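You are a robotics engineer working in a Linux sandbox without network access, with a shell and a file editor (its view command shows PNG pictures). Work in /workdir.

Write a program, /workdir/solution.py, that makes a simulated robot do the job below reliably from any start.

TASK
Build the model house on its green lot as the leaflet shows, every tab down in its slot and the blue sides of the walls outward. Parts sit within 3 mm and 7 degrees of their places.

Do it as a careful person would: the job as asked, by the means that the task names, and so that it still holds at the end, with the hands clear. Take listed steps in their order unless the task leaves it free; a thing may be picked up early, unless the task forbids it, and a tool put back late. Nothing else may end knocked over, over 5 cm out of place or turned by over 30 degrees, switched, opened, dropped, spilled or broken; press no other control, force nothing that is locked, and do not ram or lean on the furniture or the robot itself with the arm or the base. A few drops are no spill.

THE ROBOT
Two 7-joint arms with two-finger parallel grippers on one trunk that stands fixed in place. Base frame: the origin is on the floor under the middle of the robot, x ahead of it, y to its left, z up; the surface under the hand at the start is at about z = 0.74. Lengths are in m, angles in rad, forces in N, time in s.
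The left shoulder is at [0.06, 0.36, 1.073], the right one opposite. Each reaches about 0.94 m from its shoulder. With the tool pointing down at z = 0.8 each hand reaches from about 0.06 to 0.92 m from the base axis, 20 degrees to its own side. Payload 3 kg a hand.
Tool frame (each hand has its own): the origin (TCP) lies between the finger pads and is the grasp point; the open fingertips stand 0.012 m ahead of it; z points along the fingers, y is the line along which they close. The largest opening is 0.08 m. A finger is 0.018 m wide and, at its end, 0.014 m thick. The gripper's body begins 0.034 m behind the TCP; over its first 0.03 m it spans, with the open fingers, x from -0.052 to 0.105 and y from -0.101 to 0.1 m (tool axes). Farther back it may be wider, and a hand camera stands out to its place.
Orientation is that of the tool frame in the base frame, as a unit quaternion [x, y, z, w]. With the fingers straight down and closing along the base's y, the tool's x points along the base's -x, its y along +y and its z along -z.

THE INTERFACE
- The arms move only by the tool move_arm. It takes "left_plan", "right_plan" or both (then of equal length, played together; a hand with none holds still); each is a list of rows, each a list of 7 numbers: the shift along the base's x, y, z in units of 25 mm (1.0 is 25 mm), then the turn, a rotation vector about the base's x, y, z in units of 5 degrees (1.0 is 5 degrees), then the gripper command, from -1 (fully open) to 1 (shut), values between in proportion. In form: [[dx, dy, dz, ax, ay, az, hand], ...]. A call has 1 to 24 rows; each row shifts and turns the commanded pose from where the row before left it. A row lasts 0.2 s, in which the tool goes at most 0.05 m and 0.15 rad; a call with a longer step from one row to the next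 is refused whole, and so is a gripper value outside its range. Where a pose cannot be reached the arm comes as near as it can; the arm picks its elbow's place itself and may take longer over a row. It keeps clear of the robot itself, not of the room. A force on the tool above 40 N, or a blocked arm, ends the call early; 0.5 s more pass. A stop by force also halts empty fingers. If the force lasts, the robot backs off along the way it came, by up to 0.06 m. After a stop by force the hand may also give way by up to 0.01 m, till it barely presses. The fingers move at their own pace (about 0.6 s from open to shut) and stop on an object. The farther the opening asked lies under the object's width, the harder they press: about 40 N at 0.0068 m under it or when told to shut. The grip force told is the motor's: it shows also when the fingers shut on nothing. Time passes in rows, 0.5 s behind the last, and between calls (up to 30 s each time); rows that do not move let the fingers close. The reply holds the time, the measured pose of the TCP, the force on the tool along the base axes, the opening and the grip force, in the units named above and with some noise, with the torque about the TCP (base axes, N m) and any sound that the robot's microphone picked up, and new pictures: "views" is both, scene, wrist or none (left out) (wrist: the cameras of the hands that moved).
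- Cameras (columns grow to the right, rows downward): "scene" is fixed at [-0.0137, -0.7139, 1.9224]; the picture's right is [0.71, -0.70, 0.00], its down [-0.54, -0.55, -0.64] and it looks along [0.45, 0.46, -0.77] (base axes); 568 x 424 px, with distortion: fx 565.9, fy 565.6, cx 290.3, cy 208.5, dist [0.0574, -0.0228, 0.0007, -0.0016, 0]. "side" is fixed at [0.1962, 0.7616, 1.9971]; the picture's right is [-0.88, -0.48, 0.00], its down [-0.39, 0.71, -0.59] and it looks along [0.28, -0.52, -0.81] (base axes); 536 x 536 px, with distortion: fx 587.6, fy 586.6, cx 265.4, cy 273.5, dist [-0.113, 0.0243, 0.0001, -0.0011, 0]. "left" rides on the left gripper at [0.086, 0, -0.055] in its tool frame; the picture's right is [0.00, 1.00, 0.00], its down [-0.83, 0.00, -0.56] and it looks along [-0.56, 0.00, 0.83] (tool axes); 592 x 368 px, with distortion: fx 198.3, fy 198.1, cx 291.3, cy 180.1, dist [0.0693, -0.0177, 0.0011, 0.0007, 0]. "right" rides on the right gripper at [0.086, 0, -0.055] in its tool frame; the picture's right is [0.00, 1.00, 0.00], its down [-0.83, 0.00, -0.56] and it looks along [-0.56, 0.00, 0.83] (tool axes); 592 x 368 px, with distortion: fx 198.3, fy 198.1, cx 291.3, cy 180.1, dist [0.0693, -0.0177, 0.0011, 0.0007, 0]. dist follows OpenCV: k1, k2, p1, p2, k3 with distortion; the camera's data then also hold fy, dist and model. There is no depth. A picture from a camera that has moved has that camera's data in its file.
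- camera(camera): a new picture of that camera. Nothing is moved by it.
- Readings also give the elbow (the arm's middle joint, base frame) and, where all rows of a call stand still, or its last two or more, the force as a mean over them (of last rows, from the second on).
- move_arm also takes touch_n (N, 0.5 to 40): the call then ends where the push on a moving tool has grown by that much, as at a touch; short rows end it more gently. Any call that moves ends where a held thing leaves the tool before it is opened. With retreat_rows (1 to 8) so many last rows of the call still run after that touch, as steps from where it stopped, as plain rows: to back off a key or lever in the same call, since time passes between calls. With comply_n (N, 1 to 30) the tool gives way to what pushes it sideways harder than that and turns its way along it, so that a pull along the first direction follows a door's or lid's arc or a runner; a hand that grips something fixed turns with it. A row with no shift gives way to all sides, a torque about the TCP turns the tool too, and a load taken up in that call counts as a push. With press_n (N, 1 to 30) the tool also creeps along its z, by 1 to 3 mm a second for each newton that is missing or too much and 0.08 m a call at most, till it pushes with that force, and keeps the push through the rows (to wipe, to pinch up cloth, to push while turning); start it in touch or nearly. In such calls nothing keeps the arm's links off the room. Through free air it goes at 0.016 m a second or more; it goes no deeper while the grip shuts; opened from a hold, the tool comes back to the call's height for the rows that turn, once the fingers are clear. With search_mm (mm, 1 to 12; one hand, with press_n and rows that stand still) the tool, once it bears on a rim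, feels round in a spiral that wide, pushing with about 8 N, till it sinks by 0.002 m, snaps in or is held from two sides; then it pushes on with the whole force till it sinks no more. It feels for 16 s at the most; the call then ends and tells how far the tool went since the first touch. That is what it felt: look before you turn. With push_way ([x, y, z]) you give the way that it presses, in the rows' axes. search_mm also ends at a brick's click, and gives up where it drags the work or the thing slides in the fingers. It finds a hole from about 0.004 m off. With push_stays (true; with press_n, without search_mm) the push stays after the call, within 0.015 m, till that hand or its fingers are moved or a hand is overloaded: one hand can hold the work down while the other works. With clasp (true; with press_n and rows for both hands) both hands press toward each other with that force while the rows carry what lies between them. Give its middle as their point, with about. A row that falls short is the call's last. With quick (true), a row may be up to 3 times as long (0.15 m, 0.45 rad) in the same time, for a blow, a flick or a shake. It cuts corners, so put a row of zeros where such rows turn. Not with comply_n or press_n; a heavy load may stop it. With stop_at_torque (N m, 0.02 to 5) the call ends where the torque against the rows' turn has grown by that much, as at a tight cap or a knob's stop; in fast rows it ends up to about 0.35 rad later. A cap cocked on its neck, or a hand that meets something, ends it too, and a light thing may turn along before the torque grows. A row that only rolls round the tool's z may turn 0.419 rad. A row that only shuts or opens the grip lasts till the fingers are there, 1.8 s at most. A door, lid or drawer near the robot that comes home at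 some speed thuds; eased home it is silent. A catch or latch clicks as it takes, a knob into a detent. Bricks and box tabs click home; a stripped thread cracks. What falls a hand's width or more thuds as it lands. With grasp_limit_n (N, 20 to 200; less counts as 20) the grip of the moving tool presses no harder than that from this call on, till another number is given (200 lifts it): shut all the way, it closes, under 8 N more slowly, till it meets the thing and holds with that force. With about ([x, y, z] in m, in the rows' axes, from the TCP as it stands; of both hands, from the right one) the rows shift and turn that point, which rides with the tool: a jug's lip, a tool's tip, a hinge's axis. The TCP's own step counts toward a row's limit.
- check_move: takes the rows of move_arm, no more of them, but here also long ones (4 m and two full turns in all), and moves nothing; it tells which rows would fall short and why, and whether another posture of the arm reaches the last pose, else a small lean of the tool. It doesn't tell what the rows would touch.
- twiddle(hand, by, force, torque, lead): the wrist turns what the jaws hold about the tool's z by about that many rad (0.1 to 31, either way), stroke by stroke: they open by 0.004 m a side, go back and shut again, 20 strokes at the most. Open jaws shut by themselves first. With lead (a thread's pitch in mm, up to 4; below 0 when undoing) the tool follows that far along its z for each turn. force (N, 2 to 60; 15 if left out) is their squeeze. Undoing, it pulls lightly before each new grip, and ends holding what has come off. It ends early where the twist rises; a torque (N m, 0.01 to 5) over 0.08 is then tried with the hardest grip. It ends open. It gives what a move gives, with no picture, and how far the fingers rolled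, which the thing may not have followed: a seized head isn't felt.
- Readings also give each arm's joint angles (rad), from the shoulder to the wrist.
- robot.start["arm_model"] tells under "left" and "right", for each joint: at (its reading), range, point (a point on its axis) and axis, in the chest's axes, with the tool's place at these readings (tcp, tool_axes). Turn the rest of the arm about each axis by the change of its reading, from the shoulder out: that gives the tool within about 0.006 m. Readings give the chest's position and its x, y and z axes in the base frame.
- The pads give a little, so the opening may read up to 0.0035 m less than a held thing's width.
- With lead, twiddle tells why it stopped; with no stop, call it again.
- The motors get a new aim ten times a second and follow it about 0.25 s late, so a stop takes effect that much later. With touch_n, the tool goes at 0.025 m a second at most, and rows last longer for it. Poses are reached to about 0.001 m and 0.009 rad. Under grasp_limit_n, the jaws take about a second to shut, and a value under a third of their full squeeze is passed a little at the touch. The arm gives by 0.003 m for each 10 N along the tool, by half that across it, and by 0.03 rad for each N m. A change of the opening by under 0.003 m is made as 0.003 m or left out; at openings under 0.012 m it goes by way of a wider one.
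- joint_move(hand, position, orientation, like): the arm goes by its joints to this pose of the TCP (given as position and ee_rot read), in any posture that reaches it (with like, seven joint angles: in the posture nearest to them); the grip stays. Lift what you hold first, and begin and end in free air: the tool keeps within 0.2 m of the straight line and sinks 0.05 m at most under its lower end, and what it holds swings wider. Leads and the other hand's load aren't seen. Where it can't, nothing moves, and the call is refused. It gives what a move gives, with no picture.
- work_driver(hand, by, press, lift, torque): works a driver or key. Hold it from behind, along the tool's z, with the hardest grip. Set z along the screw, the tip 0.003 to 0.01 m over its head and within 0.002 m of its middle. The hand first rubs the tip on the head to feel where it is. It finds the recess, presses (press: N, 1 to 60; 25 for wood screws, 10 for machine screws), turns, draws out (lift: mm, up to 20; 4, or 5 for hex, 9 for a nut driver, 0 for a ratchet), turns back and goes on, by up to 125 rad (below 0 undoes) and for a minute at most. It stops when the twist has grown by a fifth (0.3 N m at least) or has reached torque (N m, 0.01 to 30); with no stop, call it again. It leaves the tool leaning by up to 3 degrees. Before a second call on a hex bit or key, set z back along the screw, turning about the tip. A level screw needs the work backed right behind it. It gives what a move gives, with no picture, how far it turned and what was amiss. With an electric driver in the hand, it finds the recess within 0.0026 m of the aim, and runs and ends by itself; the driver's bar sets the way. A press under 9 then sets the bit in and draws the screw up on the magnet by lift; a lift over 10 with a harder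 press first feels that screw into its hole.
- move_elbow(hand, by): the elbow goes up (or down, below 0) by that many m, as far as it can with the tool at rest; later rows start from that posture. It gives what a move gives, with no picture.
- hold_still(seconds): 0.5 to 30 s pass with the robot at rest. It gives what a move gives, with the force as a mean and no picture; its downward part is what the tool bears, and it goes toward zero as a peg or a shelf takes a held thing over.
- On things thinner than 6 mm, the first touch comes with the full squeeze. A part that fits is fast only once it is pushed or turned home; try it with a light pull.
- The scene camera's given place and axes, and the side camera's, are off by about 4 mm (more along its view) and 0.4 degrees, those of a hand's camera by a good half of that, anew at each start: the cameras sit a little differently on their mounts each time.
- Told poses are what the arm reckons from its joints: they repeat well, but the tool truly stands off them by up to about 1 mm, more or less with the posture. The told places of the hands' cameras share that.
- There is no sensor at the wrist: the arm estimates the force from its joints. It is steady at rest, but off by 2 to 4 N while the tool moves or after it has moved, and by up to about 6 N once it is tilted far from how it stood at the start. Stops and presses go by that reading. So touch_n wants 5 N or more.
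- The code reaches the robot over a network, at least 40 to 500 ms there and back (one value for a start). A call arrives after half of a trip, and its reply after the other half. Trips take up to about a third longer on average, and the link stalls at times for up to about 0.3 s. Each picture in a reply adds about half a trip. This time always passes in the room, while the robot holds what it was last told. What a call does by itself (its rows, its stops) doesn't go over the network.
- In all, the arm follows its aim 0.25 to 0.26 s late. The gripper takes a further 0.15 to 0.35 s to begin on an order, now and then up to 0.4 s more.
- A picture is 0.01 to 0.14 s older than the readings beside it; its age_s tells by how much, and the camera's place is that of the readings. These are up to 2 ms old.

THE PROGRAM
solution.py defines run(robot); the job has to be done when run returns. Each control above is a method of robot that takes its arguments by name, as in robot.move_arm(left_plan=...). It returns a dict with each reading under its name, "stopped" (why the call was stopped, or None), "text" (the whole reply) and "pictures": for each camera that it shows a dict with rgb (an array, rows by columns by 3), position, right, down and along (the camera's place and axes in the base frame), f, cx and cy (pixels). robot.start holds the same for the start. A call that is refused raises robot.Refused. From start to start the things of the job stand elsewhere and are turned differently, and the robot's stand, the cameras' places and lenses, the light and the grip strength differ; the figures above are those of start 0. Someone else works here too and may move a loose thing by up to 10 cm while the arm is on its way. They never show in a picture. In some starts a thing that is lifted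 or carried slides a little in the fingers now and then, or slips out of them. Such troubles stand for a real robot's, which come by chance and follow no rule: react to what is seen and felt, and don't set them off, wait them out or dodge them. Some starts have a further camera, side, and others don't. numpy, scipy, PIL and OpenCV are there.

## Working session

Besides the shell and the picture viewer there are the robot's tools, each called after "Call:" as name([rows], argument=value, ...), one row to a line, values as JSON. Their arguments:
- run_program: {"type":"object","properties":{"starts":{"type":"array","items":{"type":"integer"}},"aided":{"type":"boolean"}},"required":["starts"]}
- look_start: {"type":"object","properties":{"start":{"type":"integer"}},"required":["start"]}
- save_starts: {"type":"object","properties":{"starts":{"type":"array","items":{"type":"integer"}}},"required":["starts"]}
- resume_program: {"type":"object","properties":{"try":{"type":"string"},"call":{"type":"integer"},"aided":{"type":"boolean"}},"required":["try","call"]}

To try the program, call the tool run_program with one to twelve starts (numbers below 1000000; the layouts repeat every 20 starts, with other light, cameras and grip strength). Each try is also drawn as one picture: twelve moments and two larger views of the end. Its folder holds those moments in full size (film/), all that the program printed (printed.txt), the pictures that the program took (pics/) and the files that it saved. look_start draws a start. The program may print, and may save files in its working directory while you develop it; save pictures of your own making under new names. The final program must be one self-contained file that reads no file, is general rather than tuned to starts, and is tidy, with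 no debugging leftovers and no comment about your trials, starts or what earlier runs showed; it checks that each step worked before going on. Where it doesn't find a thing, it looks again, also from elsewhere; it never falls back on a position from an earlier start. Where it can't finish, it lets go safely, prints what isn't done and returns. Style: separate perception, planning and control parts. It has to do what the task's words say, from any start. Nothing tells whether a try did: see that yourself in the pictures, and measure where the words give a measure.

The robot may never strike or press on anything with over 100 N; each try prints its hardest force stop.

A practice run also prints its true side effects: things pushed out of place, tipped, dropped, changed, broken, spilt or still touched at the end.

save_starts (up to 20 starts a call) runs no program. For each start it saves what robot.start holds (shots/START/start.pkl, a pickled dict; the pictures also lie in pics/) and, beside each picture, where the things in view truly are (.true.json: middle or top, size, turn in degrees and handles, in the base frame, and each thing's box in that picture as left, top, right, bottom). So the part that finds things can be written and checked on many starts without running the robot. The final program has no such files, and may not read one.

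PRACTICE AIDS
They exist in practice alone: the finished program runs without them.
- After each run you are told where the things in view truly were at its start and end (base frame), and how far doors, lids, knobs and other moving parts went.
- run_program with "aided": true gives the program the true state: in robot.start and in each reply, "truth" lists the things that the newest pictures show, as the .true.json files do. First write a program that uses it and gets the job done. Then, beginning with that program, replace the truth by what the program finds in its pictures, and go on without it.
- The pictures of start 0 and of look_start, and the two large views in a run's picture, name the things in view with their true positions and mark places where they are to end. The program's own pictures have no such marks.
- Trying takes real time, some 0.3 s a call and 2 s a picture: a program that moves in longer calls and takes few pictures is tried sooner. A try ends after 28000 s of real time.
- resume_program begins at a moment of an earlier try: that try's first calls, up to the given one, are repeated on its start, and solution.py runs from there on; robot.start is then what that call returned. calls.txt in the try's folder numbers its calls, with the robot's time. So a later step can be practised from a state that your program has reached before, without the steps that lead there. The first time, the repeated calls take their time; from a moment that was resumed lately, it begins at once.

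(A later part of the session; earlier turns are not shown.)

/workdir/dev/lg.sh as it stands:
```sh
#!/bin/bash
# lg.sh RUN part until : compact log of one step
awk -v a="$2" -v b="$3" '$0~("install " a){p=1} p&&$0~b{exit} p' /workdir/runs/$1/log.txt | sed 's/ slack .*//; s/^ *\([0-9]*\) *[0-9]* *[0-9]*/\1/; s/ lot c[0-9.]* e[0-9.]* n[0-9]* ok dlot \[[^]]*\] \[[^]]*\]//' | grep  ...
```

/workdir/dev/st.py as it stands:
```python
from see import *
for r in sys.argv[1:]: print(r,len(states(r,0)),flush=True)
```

Call:
run_program(starts=[1,4,7,9,14,16,17,18,32,39,35,28], aided=true)

```text
start 1: the program ran to its end; ended at 1116 s after 490 calls; force stops 0; side effects: none; picture: runs/014_start1/film.png
truly, at the start (base frame, m): model lot middle [0.676, 0.004, 0.751], turned -81.0 degrees; notched hall wall middle [0.612, 0.215, 0.778], turned -6.0 degrees; cross wall middle [0.615, 0.249, 0.778], turned -6.0 degrees; cross wall middle [0.619, 0.283, 0.778], turned -6.0 degrees; window wall middle [0.622, 0.316, 0.779], turned -6.0 degrees; door wall middle [0.626, 0.35, 0.779], turned -6.0 degrees; gable wall middle [0.629, 0.384, 0.793], turned -6.0 degrees; gable wall middle [0.633, 0.418, 0.793], turned -6.0 degrees; picket fence middle [0.636, 0.452, 0.764], turned -6.0 degrees; model chimney middle [0.588, -0.212, 0.804], turned -94.0 degrees; model porch middle [0.792, -0.51, 0.766], turned -103.0 degrees; model cypress middle [0.468, -0.096, 0.753], turned -25.0 degrees; model cypress middle [0.654, -0.282, 0.753], turned 121.0 degrees; model cherry tree middle [0.471, -0.261, 0.774], turned -151.0 degrees; model yard sign middle [0.49, -0.453, 0.768], turned -26.0 degrees; model roof middle [0.765, -0.298, 0.764], turned -106.0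 degrees
truly, at the end (base frame, m): model lot middle [0.676, 0.004, 0.751], turned -81.0 degrees; notched hall wall middle [0.704, 0.019, 0.783], turned -81.0 degrees; cross wall middle [0.699, 0.051, 0.783], turned 9.0 degrees; cross wall middle [0.709, -0.013, 0.783], turned -171.0 degrees; window wall middle [0.756, 0.027, 0.785], turned 99.0 degrees; door wall middle [0.653, 0.01, 0.785], turned -81.0 degrees; gable wall middle [0.69, 0.104, 0.798], turned -171.0 degrees; gable wall middle [0.718, -0.067, 0.798], turned 9.0 degrees; picket fence middle [0.592, -0.04, 0.769], turned -81.0 degrees; model chimney middle [0.72, -0.081, 0.809], turned -81.0 degrees; model porch middle [0.631, 0.042, 0.78], turned -81.0 degrees; model cypress middle [0.677, 0.134, 0.801], turned 5.0 degrees; model cypress middle [0.725, 0.142, 0.801], turned 40.0 degrees; model cherry tree middle [0.637, -0.124, 0.787], turned -154.0 degrees; model yard sign middle [0.587, 0.102, 0.781], turned -81.0 degrees; model roof middle [0.704, 0.018, 0.836], turned -81.0 degrees
the house is built
calls 490 sim 1116 cpu 94

start 4: the program ran to its end; ended at 1303 s after 630 calls; force stops 0; side effects: none; picture: runs/014_start4/film.png
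truly, at the start (base frame, m): model lot middle [0.622, 0.037, 0.751], turned -176.0 degrees; notched hall wall middle [0.547, 0.268, 0.778], turned 8.0 degrees; cross wall middle [0.542, 0.302, 0.778], turned 8.0 degrees; cross wall middle [0.537, 0.335, 0.778], turned 8.0 degrees; window wall middle [0.533, 0.369, 0.779], turned 8.0 degrees; door wall middle [0.528, 0.403, 0.779], turned 8.0 degrees; gable wall middle [0.523, 0.436, 0.793], turned 8.0 degrees; gable wall middle [0.518, 0.47, 0.793], turned 8.0 degrees; picket fence middle [0.513, 0.503, 0.764], turned 8.0 degrees; model chimney middle [0.574, -0.145, 0.804], turned -89.0 degrees; model porch middle [0.757, -0.113, 0.766], turned 163.0 degrees; model cypress middle [0.617, -0.508, 0.753], turned 136.0 degrees; model cypress middle [0.479, -0.253, 0.753], turned 75.0 degrees; model cherry tree middle [0.397, -0.487, 0.774], turned 61.0 degrees; model yard sign middle [0.402, -0.372, 0.768], turned 39.0 degrees; model roof middle [0.778, -0.3, 0.764], turned 76.0 degrees
truly, at the end (base frame, m): model lot middle [0.622, 0.037, 0.751], turned -176.0 degrees; notched hall wall middle [0.634, 0.008, 0.783], turned 4.0 degrees; cross wall middle [0.666, 0.01, 0.783], turned -86.0 degrees; cross wall middle [0.603, 0.006, 0.783], turned -86.0 degrees; window wall middle [0.638, -0.044, 0.785], turned 4.0 degrees; door wall middle [0.631, 0.06, 0.785], turned -176.0 degrees; gable wall middle [0.721, 0.015, 0.798], turned 94.0 degrees; gable wall middle [0.547, 0.002, 0.798], turned -86.0 degrees; picket fence middle [0.586, 0.125, 0.769], turned 4.0 degrees; model chimney middle [0.534, 0.001, 0.809], turned 4.0 degrees; model porch middle [0.665, 0.078, 0.78], turned -176.0 degrees; model cypress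 middle [0.755, -0.024, 0.801], turned 90.0 degrees; model cypress middle [0.752, 0.024, 0.801], turned 45.0 degrees; model cherry tree middle [0.499, 0.089, 0.787], turned 145.0 degrees; model yard sign middle [0.728, 0.117, 0.781], turned -176.0 degrees; model roof middle [0.634, 0.008, 0.836], turned -176.0 degrees
setback: the cherry tree is not seen where it was
setback: the fence is not seen to be seated
setback: there was no room to take the fence
the house is built
calls 630 sim 1303 cpu 133

start 7: the program ran to its end; ended at 1130 s after 511 calls; force stops 0; side effects: none; picture: runs/014_start7/film.png
truly, at the start (base frame, m): model lot middle [0.624, 0.122, 0.751], turned -177.0 degrees; notched hall wall middle [0.605, 0.317, 0.778], turned -18.0 degrees; cross wall middle [0.616, 0.349, 0.778], turned -18.0 degrees; cross wall middle [0.626, 0.381, 0.778], turned -18.0 degrees; window wall middle [0.637, 0.414, 0.779], turned -18.0 degrees; door wall middle [0.647, 0.446, 0.779], turned -18.0 degrees; gable wall middle [0.658, 0.478, 0.793], turned -18.0 degrees; gable wall middle [0.668, 0.511, 0.793], turned -18.0 degrees; picket fence middle [0.679, 0.543, 0.764], turned -18.0 degrees; model chimney middle [0.615, -0.11, 0.804], turned -90.0 degrees; model porch middle [0.585, -0.047, 0.766], turned 82.0 degrees; model cypress middle [0.736, -0.376, 0.753], turned -127.0 degrees; model cypress middle [0.676, -0.061, 0.753], turned 157.0 degrees; model cherry tree middle [0.65, -0.492, 0.774], turned 55.0 degrees; model yard sign middle [0.515, -0.203, 0.768], turned -157.0 degrees; model roof middle [0.757, -0.215, 0.764], turned -112.0 degrees
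truly, at the end (base frame, m): model lot middle [0.624, 0.122, 0.751], turned -177.0 degrees; notched hall wall middle [0.636, 0.092, 0.783], turned 3.0 degrees; cross wall middle [0.668, 0.094, 0.783], turned -87.0 degrees; cross wall middle [0.604, 0.091, 0.783], turned -87.0 degrees; window wall middle [0.638, 0.04, 0.785], turned 3.0 degrees; door wall middle [0.633, 0.144, 0.785], turned -177.0 degrees; gable wall middle [0.723, 0.096, 0.798], turned 93.0 degrees; gable wall middle [0.548, 0.088, 0.798], turned -87.0 degrees; picket fence middle [0.589, 0.21, 0.769], turned 3.0 degrees; model chimney middle [0.535, 0.087, 0.809], turned 2.0 degrees; model porch middle [0.667, 0.162, 0.78], turned 3.0 degrees; model cypress middle [0.753, 0.106, 0.801], turned -107.0 degrees; model cypress middle [0.755, 0.058, 0.801], turned -61.0 degrees; model cherry tree middle [0.501, 0.176, 0.787], turned 178.0 degrees; model yard sign middle [0.732, 0.199, 0.781], turned -177.0 degrees; model roof middle [0.634, 0.092, 0.836], turned -177.0 degrees
setback: the fence is not seen where it was
setback: the fence is not seen to be seated
the house is built
calls 511 sim 1130 cpu 94

start 9: the program ran to its end; ended at 1138 s after 523 calls; force stops 0; side effects: none; picture: runs/014_start9/film.png
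truly, at the start (base frame, m): model lot middle [0.656, -0.012, 0.751], turned 176.0 degrees; notched hall wall middle [0.826, 0.194, 0.778], turned 11.0 degrees; cross wall middle [0.819, 0.227, 0.778], turned 11.0 degrees; cross wall middle [0.813, 0.261, 0.778], turned 11.0 degrees; window wall middle [0.806, 0.294, 0.779], turned 11.0 degrees; door wall middle [0.8, 0.328, 0.779], turned 11.0 degrees; gable wall middle [0.793, 0.361, 0.793], turned 11.0 degrees; gable wall middle [0.787, 0.394, 0.793], turned 11.0 degrees; picket fence middle [0.78, 0.428, 0.764], turned 11.0 degrees; model chimney middle [0.675, -0.279, 0.804], turned -91.0 degrees; model porch middle [0.786, -0.287, 0.766], turned -46.0 degrees; model cypress middle [0.667, -0.592, 0.753], turned -129.0 degrees; model cypress middle [0.632, -0.232, 0.753], turned -27.0 degrees; model cherry tree middle [0.761, -0.218, 0.774], turned 17.0 degrees; model yard sign middle [0.514, -0.527, 0.768], turned -83.0 degrees; model roof middle [0.863, -0.419, 0.764], turned 169.0 degrees
truly, at the end (base frame, m): model lot middle [0.656, -0.012, 0.751], turned 176.0 degrees; notched hall wall middle [0.664, -0.043, 0.783], turned -3.0 degrees; cross wall middle [0.696, -0.045, 0.783], turned -94.0 degrees; cross wall middle [0.632, -0.041, 0.783], turned -94.0 degrees; window wall middle [0.661, -0.095, 0.785], turned -4.0 degrees; door wall middle [0.668, 0.009, 0.785], turned 177.0 degrees; gable wall middle [0.751, -0.048, 0.798], turned 86.0 degrees; gable wall middle [0.578, -0.037, 0.798], turned -94.0 degrees; picket fence middle [0.632, 0.079, 0.769], turned -4.0 degrees; model chimney middle [0.564, -0.037, 0.809], turned 176.0 degrees; model porch middle [0.703, 0.022, 0.78], turned -4.0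 degrees; model cypress middle [0.782, -0.042, 0.801], turned 125.0 degrees; model cypress middle [0.78, -0.091, 0.801], turned 51.0 degrees; model cherry tree middle [0.54, 0.055, 0.787], turned 114.0 degrees; model yard sign middle [0.772, 0.053, 0.781], turned 176.0 degrees; model roof middle [0.664, -0.043, 0.836], turned 176.0 degrees
setback: the sign has to be taken anew
the house is built
calls 523 sim 1138 cpu 94

start 14: the program ran to its end; ended at 1080 s after 492 calls; force stops 0; side effects: none; picture: runs/014_start14/film.png
truly, at the start (base frame, m): model lot middle [0.696, 0.054, 0.751], turned -97.0 degrees; notched hall wall middle [0.749, 0.281, 0.778], turned 2.0 degrees; cross wall middle [0.748, 0.315, 0.778], turned 2.0 degrees; cross wall middle [0.747, 0.349, 0.778], turned 2.0 degrees; window wall middle [0.746, 0.383, 0.779], turned 2.0 degrees; door wall middle [0.745, 0.417, 0.779], turned 2.0 degrees; gable wall middle [0.744, 0.451, 0.793], turned 2.0 degrees; gable wall middle [0.743, 0.485, 0.793], turned 2.0 degrees; picket fence middle [0.742, 0.519, 0.764], turned 2.0 degrees; model chimney middle [0.68, -0.153, 0.804], turned -89.0 degrees; model porch middle [0.491, -0.128, 0.766], turned 97.0 degrees; model cypress middle [0.602, -0.263, 0.753], turned -117.0 degrees; model cypress middle [0.629, -0.351, 0.753], turned 29.0 degrees; model cherry tree middle [0.821, -0.412, 0.774], turned 168.0 degrees; model yard sign middle [0.563, -0.412, 0.768], turned 116.0 degrees; model roof middle [0.879, -0.284, 0.764], turned -172.0 degrees
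truly, at the end (base frame, m): model lot middle [0.696, 0.054, 0.751], turned -97.0 degrees; notched hall wall middle [0.727, 0.06, 0.783], turned -97.0 degrees; cross wall middle [0.732, 0.092, 0.783], turned -7.0 degrees; cross wall middle [0.724, 0.028, 0.783], turned -7.0 degrees; window wall middle [0.779, 0.054, 0.785], turned 83.0 degrees; door wall middle [0.676, 0.066, 0.785], turned -97.0 degrees; gable wall middle [0.738, 0.147, 0.798], turned 173.0 degrees; gable wall middle [0.717, -0.026, 0.798], turned -7.0 degrees; picket fence middle [0.604, 0.035, 0.769], turned -97.0 degrees; model chimney middle [0.715, -0.04, 0.809], turned -97.0 degrees; model porch middle [0.665, 0.103, 0.78], turned -97.0 degrees; model cypress middle [0.734, 0.178, 0.801], turned -12.0 degrees; model cypress middle [0.781, 0.172, 0.801], turned 139.0 degrees; model cherry tree middle [0.622, -0.057, 0.787], turned -170.0 degrees; model yard sign middle [0.639, 0.173, 0.781], turned -97.0 degrees; model roof middle [0.728, 0.06, 0.836], turned -97.0 degrees
the house is built
calls 492 sim 1080 cpu 83

start 16: the program ran to its end; ended at 1088 s after 445 calls; force stops 0; side effects: none; picture: runs/014_start16/film.png
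truly, at the start (base frame, m): model lot middle [0.713, 0.061, 0.751], turned -179.0 degrees; notched hall wall middle [0.619, 0.237, 0.778], turned 21.0 degrees; cross wall middle [0.607, 0.269, 0.778], turned 21.0 degrees; cross wall middle [0.594, 0.301, 0.778], turned 21.0 degrees; window wall middle [0.582, 0.333, 0.779], turned 21.0 degrees; door wall middle [0.57, 0.364, 0.779], turned 21.0 degrees; gable wall middle [0.558, 0.396, 0.793], turned 21.0 degrees; gable wall middle [0.545, 0.428, 0.793], turned 21.0 degrees; picket fence middle [0.533, 0.459, 0.764], turned 21.0 degrees; model chimney middle [0.615, -0.21, 0.804], turned -90.0 degrees; model porch middle [0.49, -0.261, 0.766], turned 16.0 degrees; model cypress middle [0.55, -0.182, 0.753], turned 113.0 degrees; model cypress middle [0.653, -0.54, 0.753], turned 136.0 degrees; model cherry tree middle [0.573, -0.55, 0.774], turned -70.0 degrees; model yard sign middle [0.755, -0.313, 0.768], turned 65.0 degrees; model roof middle [0.769, -0.145, 0.764], turned -178.0 degrees
truly, at the end (base frame, m): model lot middle [0.713, 0.061, 0.751], turned -179.0 degrees; notched hall wall middle [0.723, 0.031, 0.783], turned 1.0 degrees; cross wall middle [0.755, 0.032, 0.783], turned 91.0 degrees; cross wall middle [0.691, 0.03, 0.783], turned -89.0 degrees; window wall middle [0.724, -0.021, 0.785], turned 1.0 degrees; door wall middle [0.722, 0.083, 0.785], turned -179.0 degrees; gable wall middle [0.81, 0.033, 0.798], turned 91.0 degrees; gable wall middle [0.636, 0.03, 0.798], turned -89.0 degrees; picket fence middle [0.533, 0.459, 0.764], turned 21.0 degrees; model chimney middle [0.623, 0.029, 0.809], turned -179.0 degrees; model porch middle [0.757, 0.1, 0.78], turned 1.0 degrees; model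 cypress middle [0.55, -0.182, 0.753], turned 113.0 degrees; model cypress middle [0.653, -0.54, 0.753], turned 136.0 degrees; model cherry tree middle [0.592, 0.119, 0.787], turned 38.0 degrees; model yard sign middle [0.755, -0.313, 0.768], turned 65.0 degrees; model roof middle [0.724, 0.031, 0.836], turned -179.0 degrees
setback: the gable or the lot has shifted
setback: the cherry tree is not seen where it was
setback: there was no room to take the cypress
setback: there was no room to take the cypress
setback: there was no room to take the cypress
setback: there was no room to take the cypress
setback: there was no room to take the cypress
setback: there was no room to take the cypress
setback: there was no room to take the cypress
setback: there was no room to take the cypress
setback: there was no room to take the cypress
setback: there was no room to take the cypress
setback: there was no room to take the cypress
setback: there was no room to take the cypress
stopped: there was no room to take the cypress
not done: cypress, cypress, sign, fence
calls 445 sim 1088 cpu 179

start 17: the program ran to its end; ended at 1030 s after 453 calls; force stops 0; side effects: none; picture: runs/014_start17/film.png
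truly, at the start (base frame, m): model lot middle [0.679, 0.013, 0.751], turned 174.0 degrees; notched hall wall middle [0.769, 0.234, 0.778], turned -6.0 degrees; cross wall middle [0.773, 0.268, 0.778], turned -6.0 degrees; cross wall middle [0.777, 0.302, 0.778], turned -6.0 degrees; window wall middle [0.781, 0.336, 0.779], turned -6.0 degrees; door wall middle [0.784, 0.369, 0.779], turned -6.0 degrees; gable wall middle [0.788, 0.403, 0.793], turned -6.0 degrees; gable wall middle [0.792, 0.437, 0.793], turned -6.0 degrees; picket fence middle [0.796, 0.471, 0.764], turned -6.0 degrees; model chimney middle [0.665, -0.21, 0.804], turned -90.0 degrees; model porch middle [0.568, -0.167, 0.766], turned -30.0 degrees; model cypress middle [0.608, -0.532, 0.753], turned 95.0 degrees; model cypress middle [0.566, -0.359, 0.753], turned 115.0 degrees; model cherry tree middle [0.7, -0.585, 0.774], turned 158.0 degrees; model yard sign middle [0.781, -0.408, 0.768], turned -58.0 degrees; model roof middle [0.847, -0.258, 0.764], turned -78.0 degrees
truly, at the end (base frame, m): model lot middle [0.679, 0.013, 0.751], turned 174.0 degrees; notched hall wall middle [0.686, -0.017, 0.783], turned -6.0 degrees; cross wall middle [0.718, -0.02, 0.783], turned -96.0 degrees; cross wall middle [0.655, -0.014, 0.783], turned -96.0 degrees; window wall middle [0.681, -0.069, 0.785], turned -6.0 degrees; door wall middle [0.691, 0.035, 0.785], turned 174.0 degrees; gable wall middle [0.774, -0.026, 0.799], turned 85.0 degrees; gable wall middle [0.599, -0.009, 0.799], turned -96.0 degrees; picket fence middle [0.796, 0.471, 0.764], turned -6.0 degrees; model chimney middle [0.586, -0.007, 0.809], turned 174.0 degrees; model porch middle [0.728, 0.047, 0.78], turned 174.0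 degrees; model cypress middle [0.8, -0.069, 0.801], turned 155.0 degrees; model cypress middle [0.439, 0.368, 0.753], turned -156.0 degrees; model cherry tree middle [0.566, 0.085, 0.787], turned -83.0 degrees; model yard sign middle [0.781, -0.408, 0.768], turned -58.0 degrees; model roof middle [0.688, -0.017, 0.836], turned 174.0 degrees
setback: the right hand did not get where it was sent
setback: the left hand has no clear way
setback: the left hand has no clear way
setback: the left hand has no clear way
setback: the left hand has no clear way
setback: the left hand has no clear way
setback: the left hand has no clear way
setback: the left hand has no clear way
setback: the left hand has no clear way
setback: the left hand has no clear way
setback: the left hand has no clear way
setback: the left hand has no clear way
setback: the left hand has no clear way
stopped: the left hand has no clear way
not done: cypress, sign, fence
calls 453 sim 1030 cpu 115

start 18: the program ran to its end; ended at 1022 s after 481 calls; force stops 0; side effects: none; picture: runs/014_start18/film.png
truly, at the start (base frame, m): model lot middle [0.646, -0.003, 0.751], turned -89.0 degrees; notched hall wall middle [0.624, 0.216, 0.778], turned -11.0 degrees; cross wall middle [0.63, 0.25, 0.778], turned -11.0 degrees; cross wall middle [0.636, 0.283, 0.778], turned -11.0 degrees; window wall middle [0.643, 0.317, 0.779], turned -11.0 degrees; door wall middle [0.649, 0.35, 0.779], turned -11.0 degrees; gable wall middle [0.655, 0.383, 0.793], turned -11.0 degrees; gable wall middle [0.662, 0.417, 0.793], turned -11.0 degrees; picket fence middle [0.668, 0.45, 0.764], turned -11.0 degrees; model chimney middle [0.615, -0.21, 0.804], turned -90.0 degrees; model porch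 middle [0.677, -0.339, 0.766], turned -89.0 degrees; model cypress middle [0.523, -0.282, 0.753], turned -126.0 degrees; model cypress middle [0.428, -0.479, 0.753], turned -4.0 degrees; model cherry tree middle [0.416, -0.406, 0.774], turned 133.0 degrees; model yard sign middle [0.869, -0.091, 0.768], turned 163.0 degrees; model roof middle [0.837, -0.345, 0.764], turned -121.0 degrees
truly, at the end (base frame, m): model lot middle [0.646, -0.003, 0.751], turned -89.0 degrees; notched hall wall middle [0.676, 0.007, 0.783], turned -89.0 degrees; cross wall middle [0.676, 0.039, 0.783], turned 1.0 degrees; cross wall middle [0.677, -0.025, 0.783], turned -180.0 degrees; window wall middle [0.728, 0.008, 0.785], turned 91.0 degrees; door wall middle [0.624, 0.006, 0.785], turned -89.0 degrees; gable wall middle [0.676, 0.094, 0.798], turned -179.0 degrees; gable wall middle [0.677, -0.08, 0.798], turned 1.0 degrees; picket fence middle [0.668, 0.45, 0.764], turned -11.0 degrees; model chimney middle [0.677, -0.093, 0.809], turned -89.0 degrees; model porch middle [0.608, 0.042, 0.78], turned -89.0 degrees; model cypress middle [0.667, 0.125, 0.801], turned -5.0 degrees; model cypress middle [0.715, 0.125, 0.801], turned -167.0 degrees; model cherry tree middle [0.588, -0.124, 0.787], turned 144.0 degrees; model yard sign middle [0.855, -0.123, 0.745], turned 164.0 degrees; model roof middle [0.676, 0.006, 0.836], turned -89.0 degrees
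setback: there was no room to take the sign
setback: there was no room to take the sign
setback: there was no room to take the sign
setback: there was no room to take the sign
setback: there was no room to take the sign
setback: there was no room to take the sign
setback: there was no room to take the sign
setback: there was no room to take the sign
setback: there was no room to take the sign
setback: there was no room to take the sign
setback: there was no room to take the sign
setback: there was no room to take the sign
stopped: there was no room to take the sign
not done: sign, fence
calls 481 sim 1022 cpu 119

start 32: the program ran to its end; ended at 1316 s after 551 calls; force stops 1, the hardest at 43 N; side effects: none; picture: runs/014_start32/film.png
truly, at the start (base frame, m): model lot middle [0.713, 0.002, 0.751], turned -87.0 degrees; notched hall wall middle [0.683, 0.241, 0.778], turned 29.0 degrees; cross wall middle [0.667, 0.271, 0.778], turned 29.0 degrees; cross wall middle [0.651, 0.3, 0.778], turned 29.0 degrees; window wall middle [0.634, 0.33, 0.779], turned 29.0 degrees; door wall middle [0.618, 0.36, 0.779], turned 29.0 degrees; gable wall middle [0.602, 0.39, 0.793], turned 29.0 degrees; gable wall middle [0.586, 0.42, 0.793], turned 29.0 degrees; picket fence middle [0.569, 0.45, 0.764], turned 29.0 degrees; model chimney middle [0.64, -0.227, 0.804], turned -91.0 degrees; model porch middle [0.543, -0.487, 0.766], turned -6.0 degrees; model cypress middle [0.527, -0.081, 0.753], turned 65.0 degrees; model cypress middle [0.666, -0.545, 0.753], turned -17.0 degrees; model cherry tree middle [0.465, -0.274, 0.774], turned 132.0 degrees; model yard sign middle [0.563, -0.554, 0.768], turned -51.0 degrees; model roof middle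 [0.884, -0.354, 0.764], turned -104.0 degrees
truly, at the end (base frame, m): model lot middle [0.713, 0.002, 0.751], turned -87.0 degrees; notched hall wall middle [0.743, 0.013, 0.783], turned -87.0 degrees; cross wall middle [0.741, 0.045, 0.783], turned 3.0 degrees; cross wall middle [0.745, -0.019, 0.783], turned -177.0 degrees; window wall middle [0.795, 0.016, 0.785], turned 93.0 degrees; door wall middle [0.691, 0.01, 0.785], turned -87.0 degrees; gable wall middle [0.738, 0.1, 0.798], turned -177.0 degrees; gable wall middle [0.747, -0.074, 0.798], turned 3.0 degrees; picket fence middle [0.625, -0.033, 0.769], turned -87.0 degrees; model chimney middle [0.748, -0.087, 0.809], turned -87.0 degrees; model porch middle [0.673, 0.045, 0.78], turned -87.0 degrees; model cypress middle [0.729, 0.13, 0.801], turned -166.0 degrees; model cypress middle [0.776, 0.133, 0.801], turned 75.0 degrees; model cherry tree middle [0.66, -0.121, 0.787], turned 114.0 degrees; model yard sign middle [0.635, 0.109, 0.781], turned -87.0 degrees; model roof middle [0.743, 0.013, 0.836], turned -87.0 degrees
setback: the window wall or the lot has shifted
setback: there was no room to take the roof
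setback: the right hand did not get where it was sent
the house is built
calls 551 sim 1316 cpu 106

start 39: the program ran to its end; ended at 1393 s after 587 calls; force stops 0; side effects: none; picture: runs/014_start39/film.png
truly, at the start (base frame, m): model lot middle [0.623, -0.078, 0.751], turned -166.0 degrees; notched hall wall middle [0.677, 0.142, 0.778], turned 7.0 degrees; cross wall middle [0.673, 0.176, 0.778], turned 7.0 degrees; cross wall middle [0.669, 0.209, 0.778], turned 7.0 degrees; window wall middle [0.665, 0.243, 0.779], turned 7.0 degrees; door wall middle [0.661, 0.277, 0.779], turned 7.0 degrees; gable wall middle [0.657, 0.311, 0.793], turned 7.0 degrees; gable wall middle [0.653, 0.344, 0.793], turned 7.0 degrees; picket fence middle [0.648, 0.378, 0.764], turned 7.0 degrees; model chimney middle [0.664, -0.311, 0.804], turned -90.0 degrees; model porch middle [0.522, -0.393, 0.766], turned 158.0 degrees; model cypress middle [0.836, -0.187, 0.753], turned -51.0 degrees; model cypress middle [0.606, -0.558, 0.756], turned -72.0 degrees; model cherry tree middle [0.749, -0.503, 0.774], turned 179.0 degrees; model yard sign middle [0.56, -0.463, 0.768], turned -77.0 degrees; model roof middle [0.887, -0.484, 0.764], turned -105.0 degrees
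truly, at the end (base frame, m): model lot middle [0.623, -0.078, 0.751], turned -166.0 degrees; notched hall wall middle [0.64, -0.105, 0.783], turned -166.0 degrees; cross wall middle [0.672, -0.097, 0.783], turned -76.0 degrees; cross wall middle [0.61, -0.113, 0.783], turned -76.0 degrees; window wall middle [0.653, -0.155, 0.785], turned 14.0 degrees; door wall middle [0.627, -0.054, 0.785], turned -166.0 degrees; gable wall middle [0.725, -0.083, 0.798], turned 104.0 degrees; gable wall middle [0.556, -0.126, 0.798], turned -76.0 degrees; picket fence middle [0.572, 0.002, 0.769], turned 14.0 degrees; model chimney middle [0.543, -0.13, 0.809], turned -166.0 degrees; model porch middle [0.658, -0.03, 0.78], turned -166.0 degrees; model cypress middle [0.753, -0.068, 0.801], turned -150.0 degrees; model cypress middle [0.765, -0.114, 0.801], turned -179.0 degrees; model cherry tree middle [0.492, -0.049, 0.787], turned -101.0 degrees; model yard sign middle [0.714, 0.019, 0.781], turned -166.0 degrees; model roof middle [0.641, -0.105, 0.836], turned -166.0 degrees
setback: there was no room to take the roof
setback: the fingers met something on their way to the cypress
setback: there was no room to take the cypress
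setback: the cypress is not seen to be seated
the house is built
calls 587 sim 1393 cpu 124

start 35: the program ran to its end; ended at 1255 s after 604 calls; force stops 0; side effects: none; picture: runs/014_start35/film.png
truly, at the start (base frame, m): model lot middle [0.589, -0.037, 0.751], turned -17.0 degrees; notched hall wall middle [0.692, 0.187, 0.778], turned 0.0 degrees; cross wall middle [0.692, 0.221, 0.778], turned 0.0 degrees; cross wall middle [0.692, 0.255, 0.778], turned 0.0 degrees; window wall middle [0.692, 0.289, 0.779], turned 0.0 degrees; door wall middle [0.692, 0.323, 0.779], turned 0.0 degrees; gable wall middle [0.692, 0.357, 0.793], turned 0.0 degrees; gable wall middle [0.692, 0.391, 0.793], turned 0.0 degrees; picket fence middle [0.692, 0.425, 0.764], turned 0.0 degrees; model chimney middle [0.572, -0.288, 0.804], turned -88.0 degrees; model porch middle [0.506, -0.549, 0.76], turned 166.0 degrees; model cypress middle [0.514, -0.586, 0.753], turned -158.0 degrees; model cypress middle [0.532, -0.479, 0.753], turned -172.0 degrees; model cherry tree middle [0.381, -0.306, 0.774], turned -162.0 degrees; model yard sign middle [0.645, -0.575, 0.745], turned 100.0 degrees; model roof middle [0.81, -0.448, 0.764], turned 157.0 degrees
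truly, at the end (base frame, m): model lot middle [0.589, -0.037, 0.751], turned -17.0 degrees; notched hall wall middle [0.588, -0.005, 0.783], turned -16.0 degrees; cross wall middle [0.557, 0.004, 0.783], turned -107.0 degrees; cross wall middle [0.619, -0.015, 0.783], turned -106.0 degrees; window wall middle [0.603, 0.044, 0.785], turned 163.0 degrees; door wall middle [0.573, -0.055, 0.785], turned -17.0 degrees; gable wall middle [0.672, -0.03, 0.798], turned 73.0 degrees; gable wall middle [0.504, 0.02, 0.799], turned -106.0 degrees; picket fence middle [0.592, -0.132, 0.769], turned -17.0 degrees; model chimney middle [0.684, -0.034, 0.809], turned -17.0 degrees; model porch middle [0.535, -0.061, 0.78], turned 163.0 degrees; model cypress middle [0.473, 0.021, 0.801], turned -102.0 degrees; model cypress middle [0.486, 0.066, 0.801], turned 161.0 degrees; model cherry tree middle [0.687, -0.129, 0.787], turned 168.0 degrees; model yard sign middle [0.462, -0.074, 0.781], turned -17.0 degrees; model roof middle [0.589, -0.006, 0.836], turned -17.0 degrees
setback: the roof slipped out of the fingers
setback: there was no room to take the cypress
the house is built
calls 604 sim 1255 cpu 114

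start 28: the program ran to its end; ended at 1172 s after 509 calls; force stops 0; side effects: none; picture: runs/014_start28/film.png
truly, at the start (base frame, m): model lot middle [0.692, -0.042, 0.751], turned -93.0 degrees; notched hall wall middle [0.691, 0.176, 0.778], turned 8.0 degrees; cross wall middle [0.686, 0.21, 0.778], turned 8.0 degrees; cross wall middle [0.681, 0.244, 0.778], turned 8.0 degrees; window wall middle [0.676, 0.277, 0.779], turned 8.0 degrees; door wall middle [0.671, 0.311, 0.779], turned 8.0 degrees; gable wall middle [0.666, 0.344, 0.793], turned 8.0 degrees; gable wall middle [0.661, 0.378, 0.793], turned 8.0 degrees; picket fence middle [0.656, 0.412, 0.764], turned 8.0 degrees; model chimney middle [0.686, -0.242, 0.804], turned -90.0 degrees; model porch middle [0.559, -0.27, 0.766], turned -105.0 degrees; model cypress middle [0.911, -0.27, 0.754], turned 106.0 degrees; model cypress middle [0.541, -0.096, 0.753], turned -128.0 degrees; model cherry tree middle [0.539, -0.506, 0.774], turned 174.0 degrees; model yard sign middle [0.529, -0.363, 0.768], turned 83.0 degrees; model roof middle [0.818, -0.344, 0.764], turned -85.0 degrees
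truly, at the end (base frame, m): model lot middle [0.692, -0.042, 0.751], turned -93.0 degrees; notched hall wall middle [0.722, -0.034, 0.783], turned -93.0 degrees; cross wall middle [0.724, -0.002, 0.783], turned 178.0 degrees; cross wall middle [0.721, -0.066, 0.783], turned 177.0 degrees; window wall middle [0.774, -0.036, 0.785], turned 87.0 degrees; door wall middle [0.67, -0.031, 0.785], turned -93.0 degrees; gable wall middle [0.727, 0.053, 0.798], turned 178.0 degrees; gable wall middle [0.719, -0.121, 0.798], turned -3.0 degrees; picket fence middle [0.601, -0.068, 0.769], turned -93.0 degrees; model chimney middle [0.718, -0.134, 0.809], turned -93.0 degrees; model porch middle [0.656, 0.004, 0.78], turned -93.0 degrees; model cypress middle [0.767, 0.082, 0.801], turned 117.0 degrees; model cypress middle [0.72, 0.084, 0.801], turned -21.0 degrees; model cherry tree middle [0.626, -0.159, 0.787], turned 178.0 degrees; model yard sign middle [0.625, 0.072, 0.781], turned -93.0 degrees; model roof middle [0.723, -0.035, 0.836], turned -93.0 degrees
the house is built
calls 509 sim 1171 cpu 92
```

```bash
cd /workdir && dev/lg.sh 014_start16 cypress "xxxx" | head -24 | cut -c1-140; echo ======17; dev/lg.sh 014_start17 cypress "xxxx" | grep -v "fit_with\|feel" | head -60 | tail -42 | cut -c1-140; echo =====18;  dev/lg.sh 014_start18 sign "xxxx" | head -30 | cut -c1-140; echo ====32; grep -B12 -A3 STOPPED runs/014_start32/log.txt | cut -c1-200
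```

```text
391 install cypress
399   search cypress v2 c2.6 e0.83 n3838 ok at [ 654. -540.  753.] z[69. 73.  0.] ERR[0.9 0.2 0.3]
399  pick NONE
399  shove NONE
399 SAY setback: there was no room to take the cypress
399 install cypress
403   search cypress v2 c2.6 e0.78 n3790 ok at [ 654. -540.  753.] z[69. 73.  0.] ERR[ 1.1 -0.1  0.3]
403  pick NONE
403  shove NONE
403 SAY setback: there was no room to take the cypress
403 install cypress
407   search cypress v2 c2.7 e0.83 n3792 ok at [ 654. -540.  753.] z[69. 73.  0.] ERR[0.9 0.3 0.3]
407  pick NONE
407  shove NONE
407 SAY setback: there was no room to take the cypress
407 install cypress
411   search cypress v2 c2.6 e0.77 n3810 ok at [ 654. -540.  753.] z[69. 72.  0.] ERR[1.  0.1 0.3]
411  pick NONE
411  shove NONE
411 SAY setback: there was no room to take the cypress
411 install cypress
415   search cypress v2 c2.7 e0.85 n3800 ok at [ 654. -540.  753.] z[69. 73.  0.] ERR[1.1 0.2 0.3]
415  pick NONE
415  shove NONE
======17
406  place right tilt15 k0 c0.9
406  insert right
410   post_observer d(tool) [ 68. 287. 160.]
412   fit_in_hand c2.4 e0.81 n4149 ok in tool [-1.   0.   0.1] [ 0.  -0.6  0. ] ERR[0.3 0.1 1.3]
418   fit_in_hand c2.3 e0.75 n4057 ok in tool [-1.2  0.4  0.1] [-0.3 -0.8 -0.1] ERR[0.  0.1 0. ]
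422 install cypress
429   search cypress v2 c2.7 e0.83 n3791 ok at [ 566. -359.  752.] z[91. 42. -0.] ERR[-0.  -0.  -0.6]
429  pick right tilt15 g[ 0.   3.9 27. ] o35
429  pick_up cypress
432   confirm True c2.7 e0.91 n3522 ok [-0.4 -0.3 -0. ] [-0.   0.1  0.1] ERR[-0.5 -0.3 -0.6]
435   take w24.9 F[1.4 0.2 1.2]
436  place NONE
436  hand_over right
442   fit_in_hand c2.6 e0.88 n4921 ok in tool [ 0.9 -0.2 -0.8] [ 0.1 -0.4 -0.6] ERR[-0.8 -0.4  0.4]
445   take w20.4 F[-1.1  0.   2.6]
448  place left tilt15 k9 c1.4
448  insert left
448    winding left None
448   plan left NONE
448    winding left None
448   plan left NONE
448 SAY setback: the left hand has no clear way
448 install cypress
448  place left tilt15 k9 c1.4
448  insert left
448    winding left None
448   plan left NONE
448    winding left None
448   plan left NONE
448 SAY setback: the left hand has no clear way
448 install cypress
448  place left tilt15 k9 c1.4
448  insert left
448    winding left None
448   plan left NONE
448    winding left None
448   plan left NONE
448 SAY setback: the left hand has no clear way
448 install cypress
448  place left tilt15 k9 c1.4
448  insert left
448    winding left None
=====18
420 install sign
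427   absent ['rack']
427   search rack v2 c1.2 e0.91 n722 ok at [648. 334. 748.] z[ -0.   0. 100.] 
427   search sign v2 c2.0 e0.75 n2866 ok at [870. -91. 768.] z[ -2.  -1. 100.] ERR[ 1.2 -0.3 -0.2]
427  pick NONE
427  pick NONE
427  shove NONE
427 SAY setback: there was no room to take the sign
427 install sign
431   search sign v2 c2.0 e0.79 n2266 ok at [870. -92. 768.] z[ -1.   0. 100.] ERR[ 0.8 -0.6  0. ]
431  pick NONE
431  pick NONE
431  shove NONE
431 SAY setback: there was no room to take the sign
431 install sign
435   absent ['rack']
435   search rack v2 c1.3 e0.93 n696 ok at [648. 334. 748.] z[ -0.   0. 100.] 
435   search sign v2 c2.0 e0.80 n2807 ok at [870. -91. 768.] z[ -2.  -2. 100.] ERR[ 1.5 -0.1 -0.3]
435  pick NONE
435  pick NONE
435  shove NONE
435 SAY setback: there was no room to take the sign
435 install sign
439   search sign v2 c2.0 e0.81 n2190 ok at [870. -91. 768.] z[ -1.   0. 100.] ERR[ 1.1 -0.4 -0.1]
439  pick NONE
439  pick NONE
439  shove NONE
439 SAY setback: there was no room to take the sign
439 install sign
443   absent ['rack']
====32
 397   938   73  pick_up cypress
 400   947   73   confirm True c2.8 e0.85 n4297 ok [0.  0.3 0.1] [ 0.1 -0.  -0. ] ERR[0.9 0.5 0.4]
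 401   951   73   feel right - left [ 0.1 -0.1 -0.4] [0.  0.3 0.1] F[ 1.2  0.6 -1.9] w34.7
 402   954   73   feel right - left [ 0.2 -0.1 -0.2] [0.  0.3 0.1] F[ 1.2  1.  -2.4] w34.7
 403   955   73   take w24.6 F[ 0.9  0.8 -2.3]
 404   957   73   feel right - left [-0.6  0.   0.1] [0. 0. 0.] F[ 0.3  0.  -1.1] w24.6
 404   957   73  place NONE
 404   957   74  hand_over right
 410   974   75   fit_in_hand c2.3 e0.89 n7787 ok in tool [ 0.  -0.1 -0.5] [ 0.  -0.2  0.3] ERR[ 0.5 -0.7 -0.7]
 411   980   75   feel left - left [ 0.4 -0.4 -0.4] [ 0.2 -0.2  0.1] F[-1.6  0.   1.1] w40.6
 412   982   75   feel left - left [-0.   0.6  0.3] [-0.1  0.3  0.1] F[-1.9 -0.7 -1. ] w40.6
 413   984   75   take w24.2 F[-2.7 -2.2  1. ]
 416   989   76   STOPPED stopped in row 5 (left hand): the force on the tool passed its limit at 43 N (the readings are from after the stop) (hand on the other arm); the comma
 416   989   76 SAY setback: the right hand did not get where it was sent
 416   989   76 recover Setback('the right hand did not get where it was sent')
 416   989   76 install cypress
```

```bash
cd /workdir/dev && (python3 st.py 014_start16 014_start18 > /tmp/a.txt & python3 st.py 014_start17 014_start32 > /tmp/b.txt; wait); tail -n1 /tmp/a.txt /tmp/b.txt
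```

```text
==> /tmp/a.txt <==
014_start18 481

==> /tmp/b.txt <==
014_start32 551
```

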